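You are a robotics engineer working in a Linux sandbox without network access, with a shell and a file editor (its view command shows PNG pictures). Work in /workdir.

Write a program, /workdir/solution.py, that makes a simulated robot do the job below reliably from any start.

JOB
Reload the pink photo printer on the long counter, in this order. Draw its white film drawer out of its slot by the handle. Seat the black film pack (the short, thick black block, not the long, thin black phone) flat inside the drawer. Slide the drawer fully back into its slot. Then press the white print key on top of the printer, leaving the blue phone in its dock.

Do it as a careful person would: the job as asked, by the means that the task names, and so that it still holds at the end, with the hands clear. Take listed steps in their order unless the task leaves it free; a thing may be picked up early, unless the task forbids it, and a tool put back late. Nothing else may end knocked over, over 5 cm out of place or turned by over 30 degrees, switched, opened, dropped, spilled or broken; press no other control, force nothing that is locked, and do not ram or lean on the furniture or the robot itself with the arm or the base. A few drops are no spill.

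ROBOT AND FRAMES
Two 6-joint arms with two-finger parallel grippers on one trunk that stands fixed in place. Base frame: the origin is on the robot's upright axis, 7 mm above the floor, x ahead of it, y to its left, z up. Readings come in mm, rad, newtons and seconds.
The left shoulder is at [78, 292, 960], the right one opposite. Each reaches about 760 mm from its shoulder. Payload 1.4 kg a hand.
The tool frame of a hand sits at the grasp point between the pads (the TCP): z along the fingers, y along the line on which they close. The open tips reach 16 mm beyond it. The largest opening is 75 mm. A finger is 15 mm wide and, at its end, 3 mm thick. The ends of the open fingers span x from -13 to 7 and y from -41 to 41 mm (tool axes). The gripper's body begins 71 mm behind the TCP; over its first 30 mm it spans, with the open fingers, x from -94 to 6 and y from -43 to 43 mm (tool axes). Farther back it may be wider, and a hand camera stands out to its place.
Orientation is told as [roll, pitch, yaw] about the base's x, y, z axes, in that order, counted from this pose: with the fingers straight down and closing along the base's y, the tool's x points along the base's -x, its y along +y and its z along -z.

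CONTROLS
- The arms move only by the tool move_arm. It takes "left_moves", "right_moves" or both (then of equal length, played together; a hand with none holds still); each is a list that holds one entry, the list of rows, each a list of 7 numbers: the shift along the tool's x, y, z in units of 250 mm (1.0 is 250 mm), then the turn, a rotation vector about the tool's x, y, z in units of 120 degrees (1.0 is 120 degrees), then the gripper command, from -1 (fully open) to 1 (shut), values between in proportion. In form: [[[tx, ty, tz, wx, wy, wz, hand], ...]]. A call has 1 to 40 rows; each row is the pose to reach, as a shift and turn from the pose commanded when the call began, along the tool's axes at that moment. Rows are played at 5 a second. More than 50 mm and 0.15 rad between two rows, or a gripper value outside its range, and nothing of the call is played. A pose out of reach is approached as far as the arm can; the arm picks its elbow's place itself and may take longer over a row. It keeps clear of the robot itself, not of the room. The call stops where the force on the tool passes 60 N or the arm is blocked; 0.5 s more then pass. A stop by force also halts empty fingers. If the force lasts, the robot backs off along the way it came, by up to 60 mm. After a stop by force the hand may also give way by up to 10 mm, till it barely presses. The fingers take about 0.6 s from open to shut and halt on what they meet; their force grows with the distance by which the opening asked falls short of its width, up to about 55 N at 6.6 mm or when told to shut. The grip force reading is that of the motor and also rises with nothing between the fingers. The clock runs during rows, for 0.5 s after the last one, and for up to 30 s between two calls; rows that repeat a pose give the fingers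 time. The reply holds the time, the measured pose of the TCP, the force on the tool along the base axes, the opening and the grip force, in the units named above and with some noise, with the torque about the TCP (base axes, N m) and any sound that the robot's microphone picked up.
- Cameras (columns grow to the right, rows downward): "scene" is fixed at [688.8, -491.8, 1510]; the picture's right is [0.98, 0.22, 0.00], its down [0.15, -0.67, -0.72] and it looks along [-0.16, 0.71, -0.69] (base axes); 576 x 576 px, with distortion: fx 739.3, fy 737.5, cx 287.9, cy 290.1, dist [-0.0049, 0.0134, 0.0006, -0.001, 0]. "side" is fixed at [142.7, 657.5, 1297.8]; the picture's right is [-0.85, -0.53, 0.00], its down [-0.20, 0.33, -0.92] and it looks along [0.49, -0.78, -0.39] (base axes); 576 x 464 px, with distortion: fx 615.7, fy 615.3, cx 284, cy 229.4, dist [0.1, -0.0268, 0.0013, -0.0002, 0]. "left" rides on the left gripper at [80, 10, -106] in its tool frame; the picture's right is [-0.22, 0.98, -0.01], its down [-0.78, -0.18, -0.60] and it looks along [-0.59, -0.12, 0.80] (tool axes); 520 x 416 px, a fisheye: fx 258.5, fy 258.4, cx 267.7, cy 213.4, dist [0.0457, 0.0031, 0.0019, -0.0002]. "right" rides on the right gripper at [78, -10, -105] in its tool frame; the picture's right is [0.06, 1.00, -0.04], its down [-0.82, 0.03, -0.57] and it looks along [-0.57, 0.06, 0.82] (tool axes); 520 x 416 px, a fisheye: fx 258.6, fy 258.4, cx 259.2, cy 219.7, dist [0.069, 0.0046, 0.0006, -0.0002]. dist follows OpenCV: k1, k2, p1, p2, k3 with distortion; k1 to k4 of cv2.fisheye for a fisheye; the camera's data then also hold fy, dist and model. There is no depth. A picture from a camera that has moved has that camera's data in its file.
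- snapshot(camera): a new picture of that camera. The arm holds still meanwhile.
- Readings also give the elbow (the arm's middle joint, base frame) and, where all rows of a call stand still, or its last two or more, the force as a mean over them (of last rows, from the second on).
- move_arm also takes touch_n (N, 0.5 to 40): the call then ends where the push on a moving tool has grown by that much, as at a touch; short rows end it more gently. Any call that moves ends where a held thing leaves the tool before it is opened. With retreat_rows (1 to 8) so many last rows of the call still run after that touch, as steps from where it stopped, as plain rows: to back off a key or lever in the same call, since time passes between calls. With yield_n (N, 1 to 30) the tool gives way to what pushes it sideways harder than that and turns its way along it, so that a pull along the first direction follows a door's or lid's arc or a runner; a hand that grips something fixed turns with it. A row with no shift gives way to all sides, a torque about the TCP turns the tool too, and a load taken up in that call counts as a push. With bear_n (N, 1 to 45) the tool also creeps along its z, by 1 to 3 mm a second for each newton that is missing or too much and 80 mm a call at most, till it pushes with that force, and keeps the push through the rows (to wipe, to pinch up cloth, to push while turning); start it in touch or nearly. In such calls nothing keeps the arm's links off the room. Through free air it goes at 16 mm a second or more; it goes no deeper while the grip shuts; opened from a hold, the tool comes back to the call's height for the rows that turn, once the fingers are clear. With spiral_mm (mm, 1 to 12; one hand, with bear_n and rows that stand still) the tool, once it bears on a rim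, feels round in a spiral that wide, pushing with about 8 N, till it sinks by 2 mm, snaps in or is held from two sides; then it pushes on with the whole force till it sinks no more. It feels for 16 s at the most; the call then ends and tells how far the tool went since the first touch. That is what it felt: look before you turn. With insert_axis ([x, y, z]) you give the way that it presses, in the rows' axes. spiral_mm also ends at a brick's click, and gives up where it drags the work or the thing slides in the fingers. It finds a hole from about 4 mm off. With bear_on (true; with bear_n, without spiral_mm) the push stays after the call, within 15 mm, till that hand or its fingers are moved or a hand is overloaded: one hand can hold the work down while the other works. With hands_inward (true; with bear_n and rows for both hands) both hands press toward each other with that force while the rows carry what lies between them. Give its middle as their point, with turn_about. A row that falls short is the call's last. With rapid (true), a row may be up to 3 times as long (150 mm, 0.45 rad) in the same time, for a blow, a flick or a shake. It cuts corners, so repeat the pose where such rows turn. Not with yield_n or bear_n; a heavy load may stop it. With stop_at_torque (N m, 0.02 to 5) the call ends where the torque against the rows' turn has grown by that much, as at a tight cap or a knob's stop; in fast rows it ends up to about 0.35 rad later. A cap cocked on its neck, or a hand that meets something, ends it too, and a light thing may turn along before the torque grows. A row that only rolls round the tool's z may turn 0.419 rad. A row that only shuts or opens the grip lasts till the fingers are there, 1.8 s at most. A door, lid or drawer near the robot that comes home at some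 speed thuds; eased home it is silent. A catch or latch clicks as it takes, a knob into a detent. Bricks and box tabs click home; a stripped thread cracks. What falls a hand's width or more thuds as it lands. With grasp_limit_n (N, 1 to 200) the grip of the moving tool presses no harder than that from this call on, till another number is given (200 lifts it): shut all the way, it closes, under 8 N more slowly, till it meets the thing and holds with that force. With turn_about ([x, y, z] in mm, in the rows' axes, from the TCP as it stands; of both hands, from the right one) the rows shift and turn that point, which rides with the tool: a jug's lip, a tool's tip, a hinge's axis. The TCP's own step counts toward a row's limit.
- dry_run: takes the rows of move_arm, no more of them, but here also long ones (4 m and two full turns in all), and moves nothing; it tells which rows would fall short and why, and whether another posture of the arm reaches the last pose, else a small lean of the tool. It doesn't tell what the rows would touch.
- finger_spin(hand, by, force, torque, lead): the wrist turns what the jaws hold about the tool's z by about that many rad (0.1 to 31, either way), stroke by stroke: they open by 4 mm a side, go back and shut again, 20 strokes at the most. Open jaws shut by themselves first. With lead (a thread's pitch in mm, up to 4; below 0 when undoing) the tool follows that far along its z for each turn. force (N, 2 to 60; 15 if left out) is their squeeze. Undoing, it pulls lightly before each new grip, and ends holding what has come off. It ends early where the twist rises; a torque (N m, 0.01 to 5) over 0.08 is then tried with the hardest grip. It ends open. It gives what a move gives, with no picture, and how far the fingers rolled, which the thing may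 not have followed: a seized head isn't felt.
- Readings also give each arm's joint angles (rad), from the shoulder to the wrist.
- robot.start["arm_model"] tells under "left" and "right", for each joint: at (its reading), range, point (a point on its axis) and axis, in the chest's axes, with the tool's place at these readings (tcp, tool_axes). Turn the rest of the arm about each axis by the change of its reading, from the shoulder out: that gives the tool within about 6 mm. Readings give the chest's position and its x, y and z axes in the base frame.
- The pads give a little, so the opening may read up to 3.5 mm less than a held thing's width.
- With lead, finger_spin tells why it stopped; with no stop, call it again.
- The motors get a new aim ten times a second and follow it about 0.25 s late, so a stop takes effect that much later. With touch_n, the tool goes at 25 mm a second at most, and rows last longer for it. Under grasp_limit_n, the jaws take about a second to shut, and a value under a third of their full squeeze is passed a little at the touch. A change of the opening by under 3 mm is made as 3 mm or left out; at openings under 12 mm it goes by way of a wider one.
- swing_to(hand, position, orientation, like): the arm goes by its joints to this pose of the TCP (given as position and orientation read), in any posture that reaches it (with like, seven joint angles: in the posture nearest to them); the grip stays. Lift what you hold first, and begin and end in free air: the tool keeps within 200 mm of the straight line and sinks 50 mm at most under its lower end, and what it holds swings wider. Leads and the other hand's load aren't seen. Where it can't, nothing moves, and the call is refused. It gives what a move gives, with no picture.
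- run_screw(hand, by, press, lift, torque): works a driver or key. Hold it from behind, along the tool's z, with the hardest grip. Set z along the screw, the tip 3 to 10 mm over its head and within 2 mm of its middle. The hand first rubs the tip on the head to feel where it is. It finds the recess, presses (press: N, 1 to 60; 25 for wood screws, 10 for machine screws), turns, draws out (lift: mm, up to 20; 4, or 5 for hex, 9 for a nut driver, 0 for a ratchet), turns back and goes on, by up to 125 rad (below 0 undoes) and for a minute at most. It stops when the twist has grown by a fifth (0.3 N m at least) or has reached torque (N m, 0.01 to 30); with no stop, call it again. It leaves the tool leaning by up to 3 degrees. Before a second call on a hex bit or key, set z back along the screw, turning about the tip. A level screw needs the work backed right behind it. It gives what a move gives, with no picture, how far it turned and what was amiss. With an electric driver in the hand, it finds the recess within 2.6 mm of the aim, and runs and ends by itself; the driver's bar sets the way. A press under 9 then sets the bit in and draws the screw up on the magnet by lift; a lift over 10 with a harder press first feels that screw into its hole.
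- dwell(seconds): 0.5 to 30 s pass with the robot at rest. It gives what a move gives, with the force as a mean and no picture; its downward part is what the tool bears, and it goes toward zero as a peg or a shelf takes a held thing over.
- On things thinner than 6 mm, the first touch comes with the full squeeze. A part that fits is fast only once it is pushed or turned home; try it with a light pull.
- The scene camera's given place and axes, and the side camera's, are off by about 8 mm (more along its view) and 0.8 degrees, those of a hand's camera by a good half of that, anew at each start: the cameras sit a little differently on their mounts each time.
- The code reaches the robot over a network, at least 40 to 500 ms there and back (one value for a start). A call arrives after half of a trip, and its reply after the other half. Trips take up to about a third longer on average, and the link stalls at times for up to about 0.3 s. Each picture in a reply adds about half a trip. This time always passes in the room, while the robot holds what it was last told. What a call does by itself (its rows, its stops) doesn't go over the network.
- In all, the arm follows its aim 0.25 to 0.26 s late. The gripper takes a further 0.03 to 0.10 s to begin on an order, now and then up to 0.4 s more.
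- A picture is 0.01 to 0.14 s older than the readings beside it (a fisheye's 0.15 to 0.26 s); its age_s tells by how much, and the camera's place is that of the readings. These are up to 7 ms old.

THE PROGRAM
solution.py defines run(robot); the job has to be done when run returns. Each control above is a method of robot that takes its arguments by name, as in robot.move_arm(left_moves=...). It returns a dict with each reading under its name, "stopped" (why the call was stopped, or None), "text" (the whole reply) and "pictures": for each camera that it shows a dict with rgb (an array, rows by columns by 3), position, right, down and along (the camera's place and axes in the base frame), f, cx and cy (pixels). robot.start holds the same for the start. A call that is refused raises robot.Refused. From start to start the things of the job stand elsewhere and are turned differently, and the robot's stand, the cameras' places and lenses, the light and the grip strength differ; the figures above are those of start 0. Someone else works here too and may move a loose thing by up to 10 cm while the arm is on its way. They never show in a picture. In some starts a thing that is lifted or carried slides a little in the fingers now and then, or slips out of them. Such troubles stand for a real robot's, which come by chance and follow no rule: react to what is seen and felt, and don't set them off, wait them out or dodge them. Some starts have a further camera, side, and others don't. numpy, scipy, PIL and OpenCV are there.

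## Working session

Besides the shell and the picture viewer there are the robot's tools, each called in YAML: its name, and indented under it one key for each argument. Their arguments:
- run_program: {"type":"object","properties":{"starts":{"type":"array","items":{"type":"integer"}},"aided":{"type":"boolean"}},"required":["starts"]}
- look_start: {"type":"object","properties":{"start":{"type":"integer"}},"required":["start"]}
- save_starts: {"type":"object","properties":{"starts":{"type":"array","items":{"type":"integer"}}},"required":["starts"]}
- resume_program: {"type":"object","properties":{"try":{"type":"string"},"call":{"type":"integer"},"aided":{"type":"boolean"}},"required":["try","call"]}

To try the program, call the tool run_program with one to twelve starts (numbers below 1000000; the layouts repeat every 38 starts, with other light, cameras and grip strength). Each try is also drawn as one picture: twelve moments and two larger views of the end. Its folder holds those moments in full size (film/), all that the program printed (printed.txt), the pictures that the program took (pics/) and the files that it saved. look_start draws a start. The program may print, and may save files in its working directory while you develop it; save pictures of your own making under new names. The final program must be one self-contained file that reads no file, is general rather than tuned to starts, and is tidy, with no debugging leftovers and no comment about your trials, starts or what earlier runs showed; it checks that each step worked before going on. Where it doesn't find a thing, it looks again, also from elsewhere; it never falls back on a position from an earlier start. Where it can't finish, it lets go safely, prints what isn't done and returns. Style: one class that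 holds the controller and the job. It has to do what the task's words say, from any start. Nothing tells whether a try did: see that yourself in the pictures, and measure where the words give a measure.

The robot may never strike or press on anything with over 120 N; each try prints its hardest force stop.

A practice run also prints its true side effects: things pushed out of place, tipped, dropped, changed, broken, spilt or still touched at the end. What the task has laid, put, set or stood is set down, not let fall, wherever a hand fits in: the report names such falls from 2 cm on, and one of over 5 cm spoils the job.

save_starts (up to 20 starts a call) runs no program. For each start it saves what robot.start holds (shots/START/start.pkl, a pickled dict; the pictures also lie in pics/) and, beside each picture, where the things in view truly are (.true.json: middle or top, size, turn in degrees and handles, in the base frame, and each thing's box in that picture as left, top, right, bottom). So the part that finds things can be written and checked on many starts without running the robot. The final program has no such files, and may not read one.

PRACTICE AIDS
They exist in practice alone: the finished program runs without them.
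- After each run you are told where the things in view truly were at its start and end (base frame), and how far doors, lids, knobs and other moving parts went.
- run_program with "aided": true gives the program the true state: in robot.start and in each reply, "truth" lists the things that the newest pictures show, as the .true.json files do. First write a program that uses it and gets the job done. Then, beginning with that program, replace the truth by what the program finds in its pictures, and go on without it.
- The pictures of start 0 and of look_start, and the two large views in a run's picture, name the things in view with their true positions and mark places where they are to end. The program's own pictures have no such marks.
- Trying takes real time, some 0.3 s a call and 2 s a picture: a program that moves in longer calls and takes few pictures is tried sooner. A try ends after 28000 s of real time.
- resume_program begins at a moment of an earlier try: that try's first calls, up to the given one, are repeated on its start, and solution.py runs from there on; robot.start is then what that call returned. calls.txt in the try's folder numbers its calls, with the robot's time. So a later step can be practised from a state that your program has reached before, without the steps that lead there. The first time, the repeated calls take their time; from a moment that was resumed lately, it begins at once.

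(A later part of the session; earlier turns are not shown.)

resume_program:
  try: "028_start39"
  call: 61
  aided: true

```text
start 39: the program ran to its end; ended at 256 s after 113 calls; force stops 0; side effects: none; picture: runs/032_start39/film.png
truly, at the start (base frame, mm): film drawer middle [747.0, 101.0, 822.0], slid to 0.0 (shut 0.0, open 110.0); film pack middle [614.0, 3.0, 814.0], turned 22.0 degrees; photo printer print key middle [728.0, 53.0, 868.0], slid to -0.0 (shut 0.0, open 3.0); mobile phone middle [589.0, -335.0, 810.0], turned 133.0 degrees; card pouch middle [579.0, -459.0, 805.0], turned 96.0 degrees; card pouch middle [593.0, -588.0, 805.0], turned 96.0 degrees; second counter top drawer middle [703.0, -144.0, 614.0], slid to 0.0 (shut 0.0, open 448.0); printer bed middle [830.0, -378.0, 865.0], slid to 0.0 (shut -50.0, open 65.0); filament printer switch middle [753.0, -557.0, 856.0], slid to 0.0 (shut 0.0, open 12.0)
truly, at the end (base frame, mm): film drawer middle [685.0, 133.0, 822.0], slid to 67.0 (shut 0.0, open 110.0); film pack middle [676.0, 135.0, 839.0], turned 88.0 degrees; film drawer top [689.0, 133.0, 818.0], turned -94.0 degrees; photo printer print key middle [726.0, 84.0, 868.0], slid to -0.0 (shut 0.0, open 3.0); mobile phone middle [589.0, -335.0, 810.0], turned 133.0 degrees; trip form middle [517.0, 500.0, 805.0], its own corners [[576.0, 614.0, 805.0], [429.0, 593.0, 805.0], [459.0, 385.0, 805.0], [605.0, 406.0, 805.0]], 100% lying open; card pouch middle [579.0, -459.0, 805.0], turned 96.0 degrees; printer bed middle [830.0, -378.0, 865.0], slid to 0.0 (shut -50.0, open 65.0); card pouch middle [593.0, -588.0, 805.0], turned 96.0 degrees; paper stack middle [510.0, 760.0, 811.0], turned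 1.0 degrees
truly, parts that move: film drawer slides from 0 (shut) to 110 (open) mm: 0 at the start, 0 to 110 on the way, 67 at the end; photo printer print key slides from 0 (shut) to 3 (open) mm: -0 at the start, -0 to -0 on the way, -0 at the end; second counter top drawer slides from 0 (shut) to 448 (open) mm: 0 at the start, 0 to 0 on the way, 0 at the end; printer bed slides from -50 (shut) to 65 (open) mm: 0 at the start, 0 to 0 on the way, 0 at the end; filament printer switch slides from 0 (shut) to 12 (open) mm: 0 at the start, 0 to 0 on the way, 0 at the end; print head slides from -65 (shut) to 80 (open) mm: 0 at the start, 0 to 0 on the way, 0 at the end
seated False TRUE out 110 pack [41.7 3.8 34.0] 96.0
P [695.5 107.0 803.8 5.4] out 109.7 K counter [-69.5 -0.53 34.4] [6.9 18.3 6.5]
the pack is nowhere to be seen
TRUE out 67 pack [45.2 1.2 34.0] 88.0
```

```bash
cd /workdir && cut -c1-170 runs/032_start39/notes.txt | head -60
```

```text
3 91s     glide left [611.6 99.5 869.7] err [0.41 0.95 -1.6] 0.27 q 0.95 w 63.5
4 93s     grip left 75 w 75.0 moved [-1.1 1.6 -1.9]
4 93s travel left [594.0 97.8 925.9] [12]
6 95s   fit left printer OK 0.77 370 P [696.2 107.6 803.9 5.5] out 109.6 arm [1.6 10.8 -3.2]
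6 95s SEATED? -0.36 0.72 0.39
7 95s   fit left printer OK 0.77 371 P [696.4 107.6 803.9 5.5] out 109.6 arm [1.6 10.8 -3.3]
7 95s   fit left pack NO 0.45 71 K counter [-70.2 2.9 9.0] [-0.00 -0.00 0.40]
8 95s   fit left printer OK 0.77 371 P [696.5 107.6 803.9 5.5] out 109.6 arm [1.7 10.8 -3.3]
8 95s search left pack [0.40 0.21 -0.15 -0.38 -0.38] [-0.38 0.40 -0.15 0.21 -0.76]
8 95s   found False P [696.5 107.6 803.9 5.5] out 109.6 K counter [-70.2 2.9 9.0] [-0.00 -0.00 0.40]
9 95s   fit scene printer OK 0.87 318 P [696.2 106.8 803.8 5.4] out 109.7
9 95s search scene pack [0.66 0.29 0.25 0.25 -0.38] [0.25 0.66 0.29 0.25 -0.76]
9 95s   found True P [695.5 107.0 803.8 5.4] out 109.7 K counter [-69.5 -0.53 34.4] [6.9 18.3 6.5]
9 95s ready 5.7 0.62 True
9 95s transfer 91.1 left [-25.0 0.00 14.6] 45.6
9 95s touch 0.21
9 95s travel left [614.9 106.9 918.3] [-5 -5 -5 0]
11 106s   fit left printer OK 0.85 283 P [695.6 107.0 803.8 5.4] out 109.7 arm [-0.91 9.9 -3.4]
11 106s   fit left pack OK 0.64 82 K counter [-66.7 -1.4 38.6] [3.1 17.4 1.5]
12 108s     glide left [625.4 101.5 878.9] err [-1.0 0.99 -1.6] 0.44 q 0.71 w 0.00
13 108s   fit left printer OK 0.77 318 P [694.3 106.4 804.0 5.5] out 109.5 arm [-2.0 10.0 -2.2]
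13 108s   fit left pack OK 0.67 90 K counter [-66.3 -2.5 37.7] [1.4 16.9 1.9]
15 111s     trim 2 err [0.66 -1.0 1.5] 0.64
16 111s   fit left printer OK 0.81 302 P [694.4 106.0 804.0 5.3] out 109.5 arm [-1.2 11.6 -2.3]
16 111s   fit left pack OK 0.66 89 K counter [-66.1 -2.6 37.6] [0.40 16.5 2.0]
16 111s steer [1.6 0] [-1.3 -0.78 -1.5]
17 113s     glide left [625.8 100.3 866.0] err [0.18 0.98 -2.5] 0.22 q 0.77 w 0.00
18 114s     glide left [625.8 100.3 864.0] err [-0.22 0.78 -2.1] 0.25 q 0.79 w 0.00
19 121s     glide left [530.7 -35.9 864.0] err [-14.1 -0.35 -19.7] 4.0 q 0.86 w 0.00
20 123s     glide left [530.7 -35.9 864.0] err [2.5 -1.3 1.8] 0.66 q 0.83 w 0.00
21 125s     glide left [530.7 -35.9 896.0] err [0.73 0.25 1.2] 0.28 q 0.70 w 0.00
22 125s   fit left pack NO 0.02 87 K counter [-173.5 -129.4 37.6] [0.40 16.5 2.0]
23 125s search left pack [-0.38 -0.38 -0.38 -0.38 -0.64] [-0.76 -0.76 -0.76 -0.76 -0.76]
23 125s   found False P [694.3 106.0 804.0 5.3] out 109.5 K counter [-173.5 -129.4 37.6] [0.40 16.5 2.0]
24 125s   fit scene printer OK 0.86 285 P [694.8 106.4 804.0 5.5] out 109.5
24 125s search scene pack [0.02 -0.01 -0.01 -0.08 -0.09] [-0.01 -0.01 -0.08 -0.09 0.02]
24 125s   found False P [694.8 106.4 804.0 5.5] out 109.5 K counter [-174.3 -129.3 37.6] [0.40 16.5 1.8]
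25 125s   fit side printer OK 0.87 334 P [694.5 106.5 804.5 5.4] out 109.6
25 125s search side pack [0.84 0.69 -0.13 -0.22 -0.38] [-0.76 0.84 -0.13 -0.22 0.69]
25 125s   found True P [695.3 107.7 804.3 5.4] out 109.6 K counter [-81.6 -13.6 34.4] [0.30 19.8 -1.3]
25 125s ready 2.3 0.62 True
25 125s load left [-15.0 0.00 8.6] 54.0 0
25 125s travel left [590.1 84.6 921.9] [9]
27 136s   fit left printer OK 0.83 317 P [695.3 107.8 804.3 5.4] out 109.6 arm [0.08 9.4 -2.8]
27 136s   fit left pack OK 0.96 73 K counter [-80.1 -12.2 33.6] [0.30 19.3 -0.10]
28 138s     glide left [605.5 87.0 877.9] err [0.29 -0.07 -5.2] 0.35 q 0.72 w 75.0
31 142s     trim 3 err [-0.51 0.03 -1.2] 0.16
32 142s   fit left printer OK 0.81 266 P [695.4 107.7 804.3 5.4] out 109.6 arm [-0.34 9.8 -3.1]
32 142s   fit left pack OK 0.82 88 K counter [-80.1 -12.2 34.2] [0.10 19.1 -0.10]
32 142s steer [1.4 0] [0.82 -0.54 2.3]
33 144s     glide left [604.7 86.7 851.6] err [-0.42 0.44 0.82] 0.24 q 0.84 w 75.0
33 144s at pack [-0.62 0.47 0.65]
34 146s     grip left 0 w 66.9 moved [1.1 -1.8 -0.70]
35 147s     glide left [605.4 85.4 879.7] err [-0.70 3.5 -13.8] 1.7 q 0.74 w 66.9
35 147s travel left [625.1 100.9 879.1] [-8 -6 -7 0]
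37 150s   fit left printer NO 0.55 121 P [694.7 107.4 804.3 5.3] out 109.6 arm [-1.0 9.6 -3.1]
37 150s   fit left printer NO 0.54 122 P [694.7 107.4 804.3 5.3] out 109.6 arm [-1.0 9.6 -3.1]
37 150s   fit left pack OK 0.96 140 K left [-70.5 -1.7 43.1] [1.3 3.0 -3.6]
38 152s     glide left [623.5 100.3 867.5] err [-14.1 -1.2 -15.2] 5.7 q 1.5 w 67.5
41 156s     trim 3 err [-6.7 -0.44 -9.4] 6.8
```

```bash
cd /workdir && wc -l src/*.py && cat src/00_head.py src/10_model.py
```

```text
  116 src/00_head.py
   98 src/10_model.py
  393 src/40_see.py
  213 src/50_move.py
  468 src/60_job.py
 1288 total
"""Reload the photo printer: open its drawer, seat the film pack, shut the drawer, press PRINT.

The program keeps a tree of frames (counter, printer, drawer, pack, hands, cameras) with one
joint covariance. Each picture corrects it by a fit of solid models to the picture's edges, so
the hands are steered by where they are seen to be. Lengths are in mm, forces in N.
"""
import contextlib
import itertools

import cv2
import numpy as np
from scipy.spatial.transform import Rotation

HANDS = ("left", "right")
OTHER = {"left": "right", "right": "left"}
inv = np.linalg.inv
norm = np.linalg.norm


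def rot(vector):
    return Rotation.from_rotvec(vector).as_matrix()


def rotvec(matrix):
    return Rotation.from_matrix(matrix).as_rotvec()


def unit(v):
    return v / (norm(v, axis=-1, keepdims=True) + 1e-12)


def pose(position=(0, 0, 0), axes=np.eye(3)):
    T = np.eye(4)
    T[:3, :3], T[:3, 3] = axes, position
    return T


def shift(x=0, y=0, z=0):
    return pose((x, y, z))


def turn(x=0, y=0, z=0):
    """A turn by a rotation vector in degrees."""
    return pose(axes=rot(np.radians([x, y, z])))


def lean(heading, tilt, roll=0):
    """A hand whose fingers point `tilt` degrees off straight down, toward `heading`."""
    return turn(z=heading) @ turn(y=180 - tilt) @ turn(z=roll)


def apply(T, points):
    """Points moved by a pose, or by each of a stack of poses."""
    return np.atleast_2d(points) @ np.swapaxes(T[..., :3, :3], -1, -2) + T[..., None, :3, 3]


def blend(A, B, parts):
    """The poses at the given parts of the straight way from A to B."""
    T = np.tile(np.eye(4), (len(parts), 1, 1))
    T[:, :3, 3] = A[:3, 3] + np.outer(parts, B[:3, 3] - A[:3, 3])
    T[:, :3, :3] = A[:3, :3] @ rot(np.outer(parts, rotvec(A[:3, :3].T @ B[:3, :3])))
    return T


def ease(A, B, pace):
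    """Parts of the way from A to B, one a row, that start and end softly at `pace` mm a row."""
    distance, angle = gap(A, B)
    parts = np.linspace(0, 1, int(max(distance / pace, angle / 4.5, 1)) + 2)[1:]
    return parts * parts * (3 - 2 * parts)


def gap(A, B):
    """Distance (mm) and angle (degrees) between two poses."""
    D = inv(A) @ B
    return norm(D[:3, 3]), np.degrees(norm(rotvec(D[:3, :3])))


def cheapest(options):
    """Of tuples that begin with a cost, the one with the least."""
    return min(options, key=lambda option: option[0])


def box(xs, ys, zs):
    return np.array(list(itertools.product(xs, ys, zs)), float)


def fill(corners, count):
    """A lattice of points through a solid that is given by its eight corners."""
    steps = np.linspace(0, 1, count)
    return np.prod(1 - abs(box(steps, steps, steps)[:, None] - box((0, 1), (0, 1), (0, 1))), -1) @ corners


def project(picture, points):
    """Pixels of points that are given in the camera's axes."""
    x, y, z = np.moveaxis(points, -1, 0)
    k = picture["dist"]
    if picture["model"] == "fisheye":
        r = np.hypot(x, y) + 1e-9
        angle = np.arctan2(r, z)
        scale = angle * np.polyval([*k[3::-1], 1], angle * angle) / r
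        u, v = x * scale, y * scale
    else:
        z = np.maximum(z, np.hypot(x, y) + 1e-9)
        x, y = x / z, y / z
        r = x * x + y * y
        scale = 1 + r * (k[0] + r * (k[1] + r * k[4]))
        u = x * scale + 2 * k[2] * x * y + k[3] * (r + 2 * x * x)
        v = y * scale + 2 * k[3] * x * y + k[2] * (r + 2 * y * y)
    return np.stack([picture["f"] * u + picture["cx"], picture["fy"] * v + picture["cy"]], -1)


def sample(image, pixels):
    """Bilinear values at a 2-D array of pixels."""
    return cv2.remap(image, pixels.astype(np.float32), None, cv2.INTER_LINEAR)


# Rough colours; only the contrast between neighbours is used.
COLOURS = {"wood": (160, 122, 92), "room": (165, 155, 145), "pink": (215, 180, 165),
           "white": (232, 228, 220), "grey": (185, 178, 170), "blue": (50, 72, 150),
           "screen": (68, 67, 64), "black": (42, 40, 38), "finger": (72, 70, 67),
           "hull": (72, 70, 67)}
# Rows turn relative RGB steps into brightness and two weighted hues.
OPPONENT = np.array([[0.33, 0.34, 0.33], [1.0, 0.0, -1.0], [0.7, -1.4, 0.7]], np.float32)

# The printer's frame lies on the counter under the middle of the slot, x pointing inward.
# The drawer's frame is the same when shut; the pack's lies in its middle, x along its length.
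PACK = box((-46, 46), (-32, 32), (-9, 9))
SOLIDS = [
    ("printer", "pink", box((0, 199), (-69.3, 69.3), (41, 61.7))),
    ("printer", "pink", box((0, 199), (51.7, 69.3), (0, 41))),
    ("printer", "pink", box((0, 199), (-69.3, -51.7), (0, 41))),
    ("printer", "pink", box((0, 199), (-51.7, 51.7), (0, 9))),
    ("printer", "black", box((1.5, 190), (-51.7, 51.7), (35.4, 41))),
    ("printer", "white", box((32.7, 188), (-17.5, 62.6), (61.7, 66.5))),
    ("printer", "blue", box((35.7, 184.3), (-11, 57), (61.7, 71))),
    ("printer", "screen", box((40.2, 179.5), (-10, 54.6), (71, 71.2))),
    ("printer", "white", box((23, 37), (-57.2, -35.7), (61.7, 66.5))),
    ("printer", "grey", box((95, 164), (-145, -69.3), (0, 30))),
    ("drawer", "white", box((-1, 4), (-48, 48), (9.3, 35.4))),
    ("drawer", "white", box((4, 115), (45, 48), (9.3, 35.4))),
    ("drawer", "white", box((4, 115), (-48, -45), (9.3, 35.4))),
    ("drawer", "white", box((112, 115), (-45, 45), (9.3, 35.4))),
    ("drawer", "white", box((4, 112), (-45, 45), (9.3, 13))),
    ("drawer", "white", box((-23.8, -18.6), (-27.3, 27.3), (21.3, 26.5))),
    ("drawer", "white", box((-20, -1), (26.6, 31.8), (21.3, 26.5))),
    ("drawer", "white", box((-20, -1), (-31.8, -26.6), (21.3, 26.5))),
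    ("pack", "black", PACK),
]
# To the hand that holds it, the pack shows one black end; its top mirrors the light wall.
HELD_PACK = [("pack", "black", box((-46, -45), (-32, 32), (-9, 9))),
             ("pack", "grey", box((-45, 46), (-32, 32), (-9, 9)))]
# Cross-sections of a finger in tool axes: z, its span in x, its span in y from the pad's face.
FINGER = [(18, (2, 4), (0, 3.5)), (10, (-11.3, 6), (0, 4)), (-9, (-24.3, 7), (0, 6.2)),
          (-42, (-45.6, 7), (0, 19.5))]
# The rest of the hand only hides things: its edges are not fitted.
FINGER_ROOT = [(-42, (-52, 8), (0, 27)), (-58, (-90, 8), (0, 27)), (-74, (-94, 8), (0, 27))]
HULL = [box((-94, 8), (-50, 50), (-101, -66)), box((-110, -12), (-33, 33), (-240, -101))]
EDGES = np.array([(i, i | bit) for bit in (1, 2, 4) for i in range(8) if not i & bit])
FACES = np.array([[i for i in range(8) if i & bit == side] for bit in (1, 2, 4)
                  for side in (0, bit)])

# What is searched for: its frames, the height at which its top view is matched, its headings.
THINGS = {"printer": (("printer", "drawer"), 66, range(-30, 31, 10)),
          "pack": (("pack",), 11, range(-90, 90, 15))}
SEARCH_AREA = ((340, 1100), (-560, 560))
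CELL = 4
COUNTER_GUESS = 800
COUNTER_REACH = 360

OPEN, AJAR, TIP = 75, 24, 15
DRAWER_TRAVEL, SLIDE_LIMIT = 110, 5.5
HANDLE, KEY = shift(-20.5, 0, 24), (32, -46.3, 66)
HALF_WIDTH, TOP, SEAT_HEIGHT, RIM_HEIGHT = 69.3, 61.7, 22, 35.4
# In the printer's frame: bare counter for laying the pack down, and the places of other gear.
SPARE_PLACES = [shift(-175, y, 9) @ turn(z=heading) for heading in (0, -25, 25) for y in (-130, 130, -170, 170)]
KEEP_OUT = [box((-60, 400), (-900, -330), (0, 100)), box((-40, 400), (380, 900), (0, 100))]
SURROUNDINGS = ("counter", "printer", "drawer", "pack")
HAND_CAMERA = box((-15, 15), (-15, 15), (-26, 1))
# In the drawer's frame: the pack lying flat, and leaning on each of the four walls.
SEATED = shift(58, 0, SEAT_HEIGHT)
LEANING = [shift(35, 0, 35) @ turn(y=17), shift(66, 0, 34) @ turn(y=-15),
           shift(56, 24, 34) @ turn(x=24), shift(56, -24, 34) @ turn(x=-24)]

SIDE = {"left": 1, "right": -1}
PARK = {hand: shift(340, 410 * side, 1010) @ lean(20 * side, 5) for hand, side in SIDE.items()}
VIEWS = {hand: [shift(x, y * side, z) @ lean(heading * side, 35)
                for x, y, z, heading in ((490, 170, 1010, -12), (540, 30, 1000, -20), (450, 230, 1020, 5))]
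         for hand, side in SIDE.items()}
JOINTS = [0, 1, 3, 4, 5, 6]
ELBOW, LEAST_BEND = 2, 0.36
# How far each joint trails its aim by friction (rad), and its stiffness (N mm / rad).
FRICTION = np.array([0.004, 0.014, 0.010, 0.009, 0.005, 0.007])
STIFFNESS = np.array([80, 80, 80, 10, 10, 10]) * 1000.0
PACK_WEIGHT = 0.6
NEAR_ENOUGH = np.array([2.5, 2.5, 6])
# An arm counts as blocked if a joint is held farther than this from its aim (rad).
MOST_DEFLECTION = 0.33


class Reloader:
    """The controller and the job."""

    def __init__(self, robot):
        self.robot, self.last = robot, dict(robot.start)
        self.random = np.random.default_rng(0)
        self.arms = {hand: self.arm_model(hand) for hand in HANDS}
        self.commanded = {hand: self.reading(hand) for hand in HANDS}
        self.aim = {hand: self.joints(hand) for hand in HANDS}
        self.load = {hand: np.zeros(6) for hand in HANDS}
        self.opening = dict.fromkeys(HANDS, OPEN)
        self.heard, self.caught = "", None
        self.drawer_force, self.needs_steadying = 1.5, False
        self.start_frames()
```

```bash
cd /workdir && cat src/60_job.py
```

```text
    # ---------------------------------------------------------------- finding things

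    def fixed_cameras(self):
        return [camera for camera in ("scene", "side") if camera in self.robot.start["pictures"]]

    def pictures_all_round(self):
        """Pictures from the fixed cameras and then from the hands, at one place after another."""
        for camera in self.fixed_cameras():
            yield camera, self.snapshot(camera)
        for views in zip(*VIEWS.values()):
            for hand, view in zip(HANDS, views):
                self.park(OTHER[hand])
                self.travel(hand, view)
                for camera in (hand, "scene"):
                    yield camera, self.snapshot(camera)

    def find(self, thing, at_hand=()):
        for camera, picture in itertools.chain(at_hand, self.pictures_all_round()):
            if self.sees_printer(camera, picture) and thing == "printer":
                return
            if self.search(camera, picture, thing):
                return
        raise RuntimeError(f"the {thing} is nowhere to be seen")

    def survey(self):
        """Find the printer and the pack, and learn where the hands and their cameras truly are."""
        pictures = {camera: dict(picture) for camera, picture in self.robot.start["pictures"].items()}
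        for hand in HANDS:
            self.fit(hand, pictures[hand], (hand,), 0.55)
        for thing in THINGS:
            self.find(thing, [(camera, pictures[camera]) for camera in self.fixed_cameras()])
        for camera in self.fixed_cameras():
            self.sees_printer(camera, pictures[camera])
        for hand in sorted(HANDS, key=lambda hand: abs(self.reading(hand)[1, 3])):
            self.travel(hand, VIEWS[hand][0])
            picture = self.snapshot(hand)
            self.fit(hand, picture, (hand,), 0.45)
            self.sees_printer(hand, picture)
            self.sees_pack(hand, picture)

    # ---------------------------------------------------------------- planning

    def plan_handle(self):
        """The hand for the drawer, and its pose on the handle in the drawer's frame."""
        # Beside a hand that steadies the printer, it has to come more from its own side.
        swings, aside = ((46,), 9) if self.needs_steadying else ((12, 19, 26), 0)
        options, angles = [], np.array(list(itertools.product(range(36, 63, 2), swings)))
        for hand, side in SIDE.items():
            grips = np.array([HANDLE @ shift(y=aside * side) @ lean(0, tilt, 90 * side) @ turn(y=-swing)
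                              @ shift(z=-7) for tilt, swing in angles])
            cost = self.strain(hand, self.world("printer") @ shift(4) @ grips)
            cost += np.sum(((angles - (44, 15)) / (12, 20)) ** 2, 1)
            options += [(c, hand, grip) for c, grip in zip(cost, grips)]
        return cheapest(options)[1:]

    def plan_touch(self, spots, tilts):
        """The hand for touching the spots with shut fingertips, and its pose about a spot."""
        options = []
        for hand, side in SIDE.items():
            x, y = (spots[0] - self.arms[hand]["point"][0])[:2]
            heading = np.degrees(np.arctan2(y, x)) - 8 * side
            stances = np.array([lean(heading, tilt, 90 * side) @ shift(z=-TIP) for tilt in tilts])
            poses = np.array([shift(*spot) @ shift(z=10) @ stances for spot in spots])
            cost = self.strain(hand, poses.reshape(-1, 4, 4)).reshape(len(spots), -1).max(0)
            room = self.clearance(poses, self.hand_points(hand, 0)).min(0)
            cost += ((tilts - tilts[0]) / 30) ** 2 + np.maximum(5 - room, 0)
            options += [(c, hand, stance) for c, stance in zip(cost, stances)]
        self.note("touch", min(o[0] for o in options))  #DEV
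        return cheapest(options)[1:]

    def plan_steadying(self, hand):
        """A spot near the printer's corner, the pose about it and the opening that lay a pad on it.

        The other finger hangs just over the counter, so the hand can't fall far if the pad slips.
        """
        side, printer, options = SIDE[hand], self.world("printer"), []
        leans = pose(axes=printer[:3, :3]) @ [lean(-44 * side, tilt, 90 * side) for tilt in range(58, 75, 2)]
        for inset, opening in itertools.product((12, 9.5, 7), (52, 56, 60)):
            spot, pad = (inset, side * (HALF_WIDTH - inset), TOP), (0, side * opening / 2, TIP)
            stances, points = leans @ inv(shift(*pad)), self.hand_points(hand, opening)
            poses = shift(*apply(printer, spot)[0]) @ stances
            room = self.clearance(poses, points[norm(points - pad, axis=1) > 30], ("counter", "printer"))
            cost = self.strain(hand, poses) + 0.2 * np.maximum(6 - room, 0) ** 2 - opening / 30 - inset / 4
            options += [(c, spot, stance, opening) for c, stance in zip(cost, stances)]
        self.note("steady", cheapest(options)[:2], cheapest(options)[3])  #DEV
        return cheapest(options)[1:]

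    def grip_costs(self, hand, places, grips, opening):
        """The cost of holding the pack at each of the places with each of the grips."""
        poses = np.array(places)[:, None] @ grips
        cost = self.strain(hand, (shift(z=15) @ poses).reshape(-1, 4, 4)).reshape(poses.shape[:2])
        fair = cost < 20
        if fair.any():
            points = self.hand_points(hand, opening)
            room = np.minimum(self.clearance(poses[fair], points, ("printer", "drawer")),
                              self.clearance(poses[fair], points[points[:, 2] < 0], ("counter",)) - 3)
            cost[fair] += 0.4 * np.maximum(4 - room, 0) ** 2
        return cost

    @staticmethod
    def pack_grips(tilts, offsets, banks=(0,)):
        """Poses of the hand across the pack's width, in the pack's frame, and how awkward each is."""
        grips, costs = [], []
        for tilt, offset, bank in itertools.product(tilts, offsets, banks):
            axes = turn(x=bank) @ lean(0, tilt)
            lowest = apply(axes, box((-8, 7), (-36, 36), [16]))[:, 2].min()
            grips.append(shift(offset, 0, -6.5 - lowest) @ axes)
            costs.append(((tilt - 25) / 30) ** 2 + (offset / 28) ** 4 + (bank / 6) ** 2)
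        return np.array(grips), np.array(costs)

    def seat(self, pitch=0):
        """The pack's pose in the open part of the drawer, its far end raised by pitch degrees."""
        middle = 2 + self.drawn_out() / 2
        return self.world("drawer") @ shift(middle - 46, 0, SEAT_HEIGHT - 9) @ turn(y=-pitch) @ shift(46, 0, 9)

    def plan_loading(self, places):
        """For each place of the pack: the cost, hand, end, grip and pitch of loading it from there."""
        grips, awkward = self.pack_grips(range(22, 55, 4), (-15, -22, -29))
        pitches, options, present = np.array([0, 4, 8]), [[] for _ in places], self.belief()
        self.expect_drawer(DRAWER_TRAVEL - 1, 0)
        for hand in HANDS:
            there = self.grip_costs(hand, [self.seat(pitch) for pitch in pitches], grips, 64)
            there += (pitches[:, None] / 6) ** 2
            for flip in (turn(), turn(z=180)):
                here = self.grip_costs(hand, np.array(places) @ flip, grips, OPEN)
                for choice, costs in zip(options, here + there.min(0) + awkward):
                    i = costs.argmin()
                    choice.append((costs[i], hand, flip, grips[i], pitches[there[:, i].argmin()]))
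        self.believe(present)
        return [cheapest(choice) for choice in options]

    def plan_transfer(self, places, drawbacks):
        """The cost, hand, end, grip and place of carrying the pack to one of the places."""
        grips, awkward = self.pack_grips(range(-15, 50, 10), (-25, -12, 0), (-8, 0, 8))
        pack, options = self.world("pack"), []
        drawbacks = drawbacks + [gap(pack, place)[0] / 150 for place in places]
        for hand in HANDS:
            there = self.grip_costs(hand, places, grips, OPEN) + drawbacks[:, None]
            for flip in (turn(), turn(z=180)):
                costs = self.grip_costs(hand, [pack @ flip], grips, OPEN)[0] + there.min(0) + awkward
                i = costs.argmin()
                options.append((costs[i], hand, flip, grips[i], places[there[:, i].argmin()]))
        return cheapest(options)

    def pack_in_the_way(self):
        """Whether the drawer, or a hand that helps to draw it, would run into the pack."""
        hand, grip = self.plan_handle()
        points = np.r_[apply(grip, self.hand_points(hand, AJAR)), fill(box((-24, 0), (-52, 52), (9, 35)), 6)]
        poses = [self.world("printer") @ shift(-x) for x in np.linspace(0, DRAWER_TRAVEL + 5, 8)]
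        room = self.clearance(poses, points, ("pack",)).min()
        if self.needs_steadying:
            spot, stance, opening = self.plan_steadying(OTHER[hand])
            contact = shift(*apply(self.world("printer"), spot)[0]) @ stance
            room = min(room, self.clearance(contact, self.hand_points(OTHER[hand], opening), ("pack",)))
        return room < 8

    # ---------------------------------------------------------------- the pack

    def holds_pack(self, hand):
        return 57 < self.width(hand) < 70

    def pick(self, hand, flip, grip):
        """Take the pack and lift it a little; returns whether it is in the hand."""
        self.local["pack"] = self.local["pack"] @ flip
        self.doubt("pack", (4, 4, 0))
        planned = self.world("pack")
        self.park(OTHER[hand])
        self.opening[hand] = OPEN
        self.travel(hand, shift(z=65) @ planned @ shift(-15) @ grip)
        if not self.sights(hand, "pack") or gap(planned, self.world("pack"))[0] > 20:
            return False
        if not self.steer(hand, "pack", lambda: shift(z=27) @ self.world("pack") @ grip):
            return False
        self.glide(hand, self.world("pack") @ grip, 6)
        self.trim(hand, self.world("pack") @ grip)
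        self.note("at pack", (inv(self.world("pack")) @ self.world(hand))[:3, 3] - grip[:3, 3])  #DEV
        if self.world(hand)[2, 3] - (self.world("pack") @ grip)[2, 3] < 7:
            self.grip(hand, 0, grasp_limit_n=35)
        if self.holds_pack(hand):
            held = inv(self.world(hand)) @ self.world("pack")
            squared = rot(np.cross(held[:3, 1], (0, 1, 0))) @ held[:3, :3]
            self.put("pack", hand, self.world(hand) @ pose(held[:3, 3] * [1, 0, 1], squared), 1, 1)
        else:
            self.grip(hand, OPEN)
        self.glide(hand, shift(z=28) @ self.world(hand))
        return self.still_held(hand)

    def still_held(self, hand):
        if self.parent["pack"] == hand and not self.holds_pack(hand):
            self.put("pack", "counter", self.lying(self.world("pack"), 9), (10, 10, 0), (0, 0, 8))
        return self.parent["pack"] == hand

    def lying(self, T, height):
        """The pose T laid level at a height over the counter."""
        heading = np.degrees(np.arctan2(T[1, 0], T[0, 0]))
        return shift(*T[:2, 3], self.world("counter")[2, 3] + height) @ turn(z=heading)

    def let_go(self, hand, support, height, opening=OPEN):
        """Open the hand round the pack that rests on its support, and lift the fingers clear."""
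        self.put("pack", support, self.lying(self.world("pack"), height), (3, 3, 0), (0, 0, 3))
        self.grip(hand, opening)
        self.glide(hand, shift(z=40) @ self.world(hand), 6)

    def holding_over(self, place, grip, height):
        """The hand's pose that has the pack at a height over its place, however it sits in the grip."""
        goal = place @ grip
        wanted, held = apply(place, PACK), apply(goal @ self.local["pack"], PACK)
        return shift(*(wanted - held).mean(0)[:2], wanted[:, 2].min() - held[:, 2].min() + height) @ goal

    def lay_down(self, hand, place, grip):
        self.travel(hand, self.holding_over(place, grip, 22))
        if self.still_held(hand):
            self.check_hold(hand)
            self.glide(hand, self.holding_over(place, grip, 0), 5)
            self.let_go(hand, "counter", 9)

    def touch(self, hand, thing, spot, stance, opening=0):
        """Bring a fingertip just over a spot of a thing; returns the pose on it, None if it is gone."""
        def over(height):
            return shift(*apply(self.world(thing), spot)[0]) @ shift(z=height) @ stance

        self.park(OTHER[hand])
        self.opening[hand] = opening
        self.travel(hand, over(35) @ shift(z=-25))
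        if not self.sights(hand, thing) or not self.steer(hand, thing, lambda: over(14)):
            return None
        self.glide(hand, over(2), 3)
        return over(0)

    def lift_off(self, hand, contact):
        """Ease the push off, and only then raise the fingertips, so that they don't scrape and catch."""
        self.glide(hand, contact, 3)
        self.glide(hand, shift(z=32) @ contact, 6)
        if self.world(hand)[2, 3] < contact[2, 3] + 12:
            self.glide(hand, contact)
            self.caught = hand
            raise RuntimeError(f"the {hand} hand is caught")

    def drag(self, target):
        """Slide the pack toward a point, with the fingertips resting on its top."""
        top = apply(self.world("pack"), (0, 0, 9))[0]
        hand, stance = self.plan_touch([top, np.r_[target[:2], top[2]]], np.arange(20, 61, 4))
        on_top = self.touch(hand, "pack", (0, 0, 9), stance)
        if on_top is not None:
            way = np.r_[target[:2] - self.world("pack")[:2, 3], 0]
            self.glide(hand, on_top, push=(0, 0, -3))
            self.glide(hand, shift(*way) @ on_top, 6, unit(way) + (0, 0, -3))
            self.put("pack", "counter", shift(*way) @ self.world("pack"), (10, 10, 0), (0, 0, 8))
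            self.lift_off(hand, shift(*way) @ on_top)
        return hand

    def check_on_pack(self, camera):
        if "pack" not in self.look(camera):
            self.find("pack", [(camera, self.snapshot(camera))])

    def pack_was_put_in_the_way(self, hand):
        """Whether the pack has left its place and is now seen where the drawer would meet it."""
        views, known = [(camera, self.snapshot(camera)) for camera in ("scene", hand)], self.belief()
        if any(self.sees_pack(*view) for view in views):
            return False
        if any(self.search(*view, "pack") for view in views) and self.pack_in_the_way():
            return True
        self.believe(known)
        return False

    def ready_pack(self):
        """Shift the pack till it is out of the drawer's way and can be loaded; returns that plan."""
        for _ in range(6):
            pack = self.world("pack")
            places = [self.world("printer") @ place for place in SPARE_PLACES]
            loading, *others = self.plan_loading([pack, *places])
            costs = np.array([plan[0] for plan in others])
            self.note("ready", loading[0], costs.min(), self.pack_in_the_way())  #DEV
            if loading[0] < costs.min() + 3 and (self.drawn_out() > 100 or not self.pack_in_the_way()):
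                return loading[1:]
            cost, hand, flip, grip, place = self.plan_transfer(places, costs - costs.min())
            self.note("transfer", cost, hand, grip[:3, 3], np.degrees(np.arccos(-grip[2, 2])))  #DEV
            if cost > 8:
                hand = self.drag(min(places, key=lambda place: gap(place, pack)[0])[:3, 3])
            elif self.pick(hand, flip, grip):
                self.lay_down(hand, place, grip)
            self.check_on_pack(hand)
        raise RuntimeError("the pack can't be brought to where it can be loaded")

    def lower_into_drawer(self, hand, grip, pitch):
        def over(height):
            # Tilting the pack while it is high keeps the arm from stretching out fully.
            return self.holding_over(self.seat(pitch + max(height - 10, 0) / 4), grip, height)

        self.travel(hand, over(40))
        if self.still_held(hand):
            self.check_hold(hand)
        for height in (36, 22, 10):
            if not self.still_held(hand):
                return
            self.steer(hand, "printer", lambda: over(height))
        self.glide(hand, over(0), 4)
        self.let_go(hand, "drawer", SEAT_HEIGHT, 72)

    def seated(self, hand):
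        """Look into the drawer from above and tell whether the pack lies flat in it."""
        self.travel(hand, self.seat() @ shift(-50, 0, 100) @ lean(0, 38))
        picture = self.snapshot(hand)
        return self.sees_printer(hand, picture) and self.shows_pack_seated(hand, picture)

    # ---------------------------------------------------------------- the steps of the job

    def take_handle(self, hand, grip):
        def before(distance):
            return self.world("drawer") @ grip @ shift(z=-distance)

        self.opening[hand] = AJAR
        self.travel(hand, shift(z=25) @ before(50))
        if self.parent["pack"] == "counter" and self.pack_was_put_in_the_way(hand):
            return False
        if not self.sights(hand, "printer") or not self.steer(hand, "printer", lambda: before(22)):
            return False
        self.glide(hand, before(0), 6)
        self.trim(hand, before(0))
        self.note("at handle", (inv(before(0)) @ self.world(hand))[:3, 3])  #DEV
        self.grip(hand, 0, grasp_limit_n=200)
        return True

    def holds_handle(self, hand):
        return 2.5 < self.width(hand) < 12

    def let_go_of_handle(self, hand, push=(0, 0, 0)):
        self.grip(hand, AJAR - 4, push)
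        self.glide(hand, self.world(hand) @ shift(z=-35))
        self.doubt("drawer", (3, 0, 0))

    def printer_in_scene(self):
        """The printer's pose as the scene camera sees it now, which no give of the arms affects."""
        self.sees_printer("scene", self.snapshot("scene"))
        return inv(self.world("scene camera")) @ self.world("printer")

    def haul(self, hand, distance, force, stood):
        """Move the held handle inward; returns the hand's lag, and how far the printer has slid."""
        inward, start = self.world("printer")[:3, 0], self.world(hand)
        pace = 3 if abs(distance) > 10 else 1
        self.glide(hand, shift(*inward * distance) @ start, pace, inward * np.sign(distance) * force)
        moved = (self.world(hand) - start)[:3, 3] @ inward
        self.expect_drawer(self.drawn_out() - moved, 3)
        # Whatever part of the way the drawer did not slide, the printer did.
        share = np.zeros(len(self.cov))
        share[[self.span("printer").start, self.span("drawer").start]] = moved / 2, -moved / 2
        self.cov += np.outer(share, share)
        self.doubt("printer", (1, 2, 0), (0, 0, 1.5))
        self.doubt(hand + " arm", 2, 0.5)
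        slid = (inv(stood) @ self.printer_in_scene())[0, 3]
        self.look(hand)
        self.note("haul", distance, force, "lag", abs(distance) - abs(moved), "slid", slid, "out", self.drawn_out())  #DEV
        return abs(distance) - abs(moved), slid

    def stroke_drawer(self, hand, target, within, stood):
        """Move the held handle in short strokes while the printer stays; returns how far that slid."""
        steadied = self.needs_steadying
        for length in [11] * 16 if steadied else [12] + [25] * 8:
            rest = self.drawn_out() - target
            # The last bit is a stroke of its own, which eases the drawer against its stop.
            stroke = min(abs(rest) - 4, length) if abs(rest) > 7.5 else abs(rest) + 2.5
            lag, slid = self.haul(hand, np.sign(rest) * stroke, self.drawer_force, stood)
            if abs(self.drawn_out() - target) < within or not self.holds_handle(hand):
                return 0
            self.drawer_force = np.clip(self.drawer_force + 0.5 * lag, 1, 13)
            self.needs_steadying |= abs(slid) > SLIDE_LIMIT or self.drawer_force > 4.5
            if abs(slid) > SLIDE_LIMIT or self.needs_steadying and not steadied:
                break
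        return slid

    def slide_drawer(self, target, within):
        """Take the handle and move the drawer toward the target; a stiff one takes both hands."""
        hand, grip = self.plan_handle()
        helper, on_corner = OTHER[hand], None
        onward = self.world("printer")[:3, 0] * np.sign(self.drawn_out() - target)
        if self.needs_steadying:
            on_corner = self.touch(helper, "printer", *self.plan_steadying(helper))
        if on_corner is None:
            self.park(helper)
        if self.take_handle(hand, grip):
            if on_corner is not None:
                self.glide(helper, on_corner, 3, -5 * onward + (0, 0, -12))
            stood = self.printer_in_scene()
            slid = self.stroke_drawer(hand, target, within, stood)
            self.grip(hand, 0, 1.5 * onward)
            if on_corner is not None:
                self.lift_off(helper, on_corner)
            if abs(slid) > SLIDE_LIMIT:
                self.haul(hand, -slid, 3, stood)
            self.let_go_of_handle(hand, 1.5 * onward)
        if "printer" not in self.look(hand):
            self.find("printer")

    def open_drawer(self):
        for attempt in range(8):
            if self.drawn_out() > DRAWER_TRAVEL - 4.5 - 0.3 * attempt:
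                return
            if attempt:
                self.check_on_pack("scene")
            self.ready_pack()
            self.slide_drawer(DRAWER_TRAVEL, 2.7)
        raise RuntimeError(f"the drawer comes out by only {self.drawn_out():.0f} mm")

    def seat_pack(self):
        for _ in range(8):
            if self.drawn_out() < DRAWER_TRAVEL - 7:
                self.open_drawer()
            hand, flip, grip, pitch = self.ready_pack()
            self.note("load", hand, grip[:3, 3], np.degrees(np.arccos(-grip[2, 2])), pitch)  #DEV
            if self.pick(hand, flip, grip):
                self.lower_into_drawer(hand, grip, pitch)
                if self.seated(hand):
                    self.put("pack", "drawer", self.seat(), 0, 0)
                    return
            self.check_on_pack(hand)
        raise RuntimeError("the pack won't go into the drawer")

    def shut_drawer(self):
        for attempt in range(8):
            if self.drawn_out() < 1.3 + 0.25 * attempt:
                return
            self.slide_drawer(0, 0.8)
        raise RuntimeError(f"the drawer stays {self.drawn_out():.0f} mm out")

    def press_key(self):
        for _ in range(3):
            hand, stance = self.plan_touch(apply(self.world("printer"), KEY), np.arange(40, 77, 2))
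            self.heard = ""
            on_key = self.touch(hand, "printer", KEY, stance)
            if on_key is None:
                self.find("printer")
                continue
            for force in (1, 2.5, 4.5, 7, 10, 14, 18):
                clicked = "click" in self.heard
                self.glide(hand, on_key, 3, (0, 0, -force))
                self.note("key", force, (inv(self.world("printer")) @ self.world(hand) @ shift(z=TIP))[:3, 3] - KEY, self.heard)  #DEV
                if clicked and force > 4:
                    break
            self.lift_off(hand, on_key)
            if "click" in self.heard:
                return
        raise RuntimeError("the key didn't click")

    def withdraw(self):
        """Put down or let go of what is held, and take the hands away."""
        for hand in sorted(set(HANDS) - {self.caught}, key=lambda hand: -self.reading(hand)[0, 3]):
            if self.still_held(hand):
                self.lay_down(hand, self.world("printer") @ SPARE_PLACES[hand == "left"], inv(self.local["pack"]))
            elif self.holds_handle(hand):
                self.let_go_of_handle(hand)
            self.park(hand)

    def run(self):
        steps = [("find the printer and the pack", self.survey), ("draw out the drawer", self.open_drawer),
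                 ("seat the film pack", self.seat_pack), ("shut the drawer", self.shut_drawer),
                 ("press the print key", self.press_key)]
        try:
            while steps:
                steps[0][1]()
                print("Done:", steps.pop(0)[0])
        except (RuntimeError, self.robot.Refused) as trouble:
            print(f"Not done: {', '.join(name for name, _ in steps)} ({trouble})")
        with contextlib.suppress(self.robot.Refused):
            self.withdraw()


def run(robot):
    Reloader(robot).run()
```

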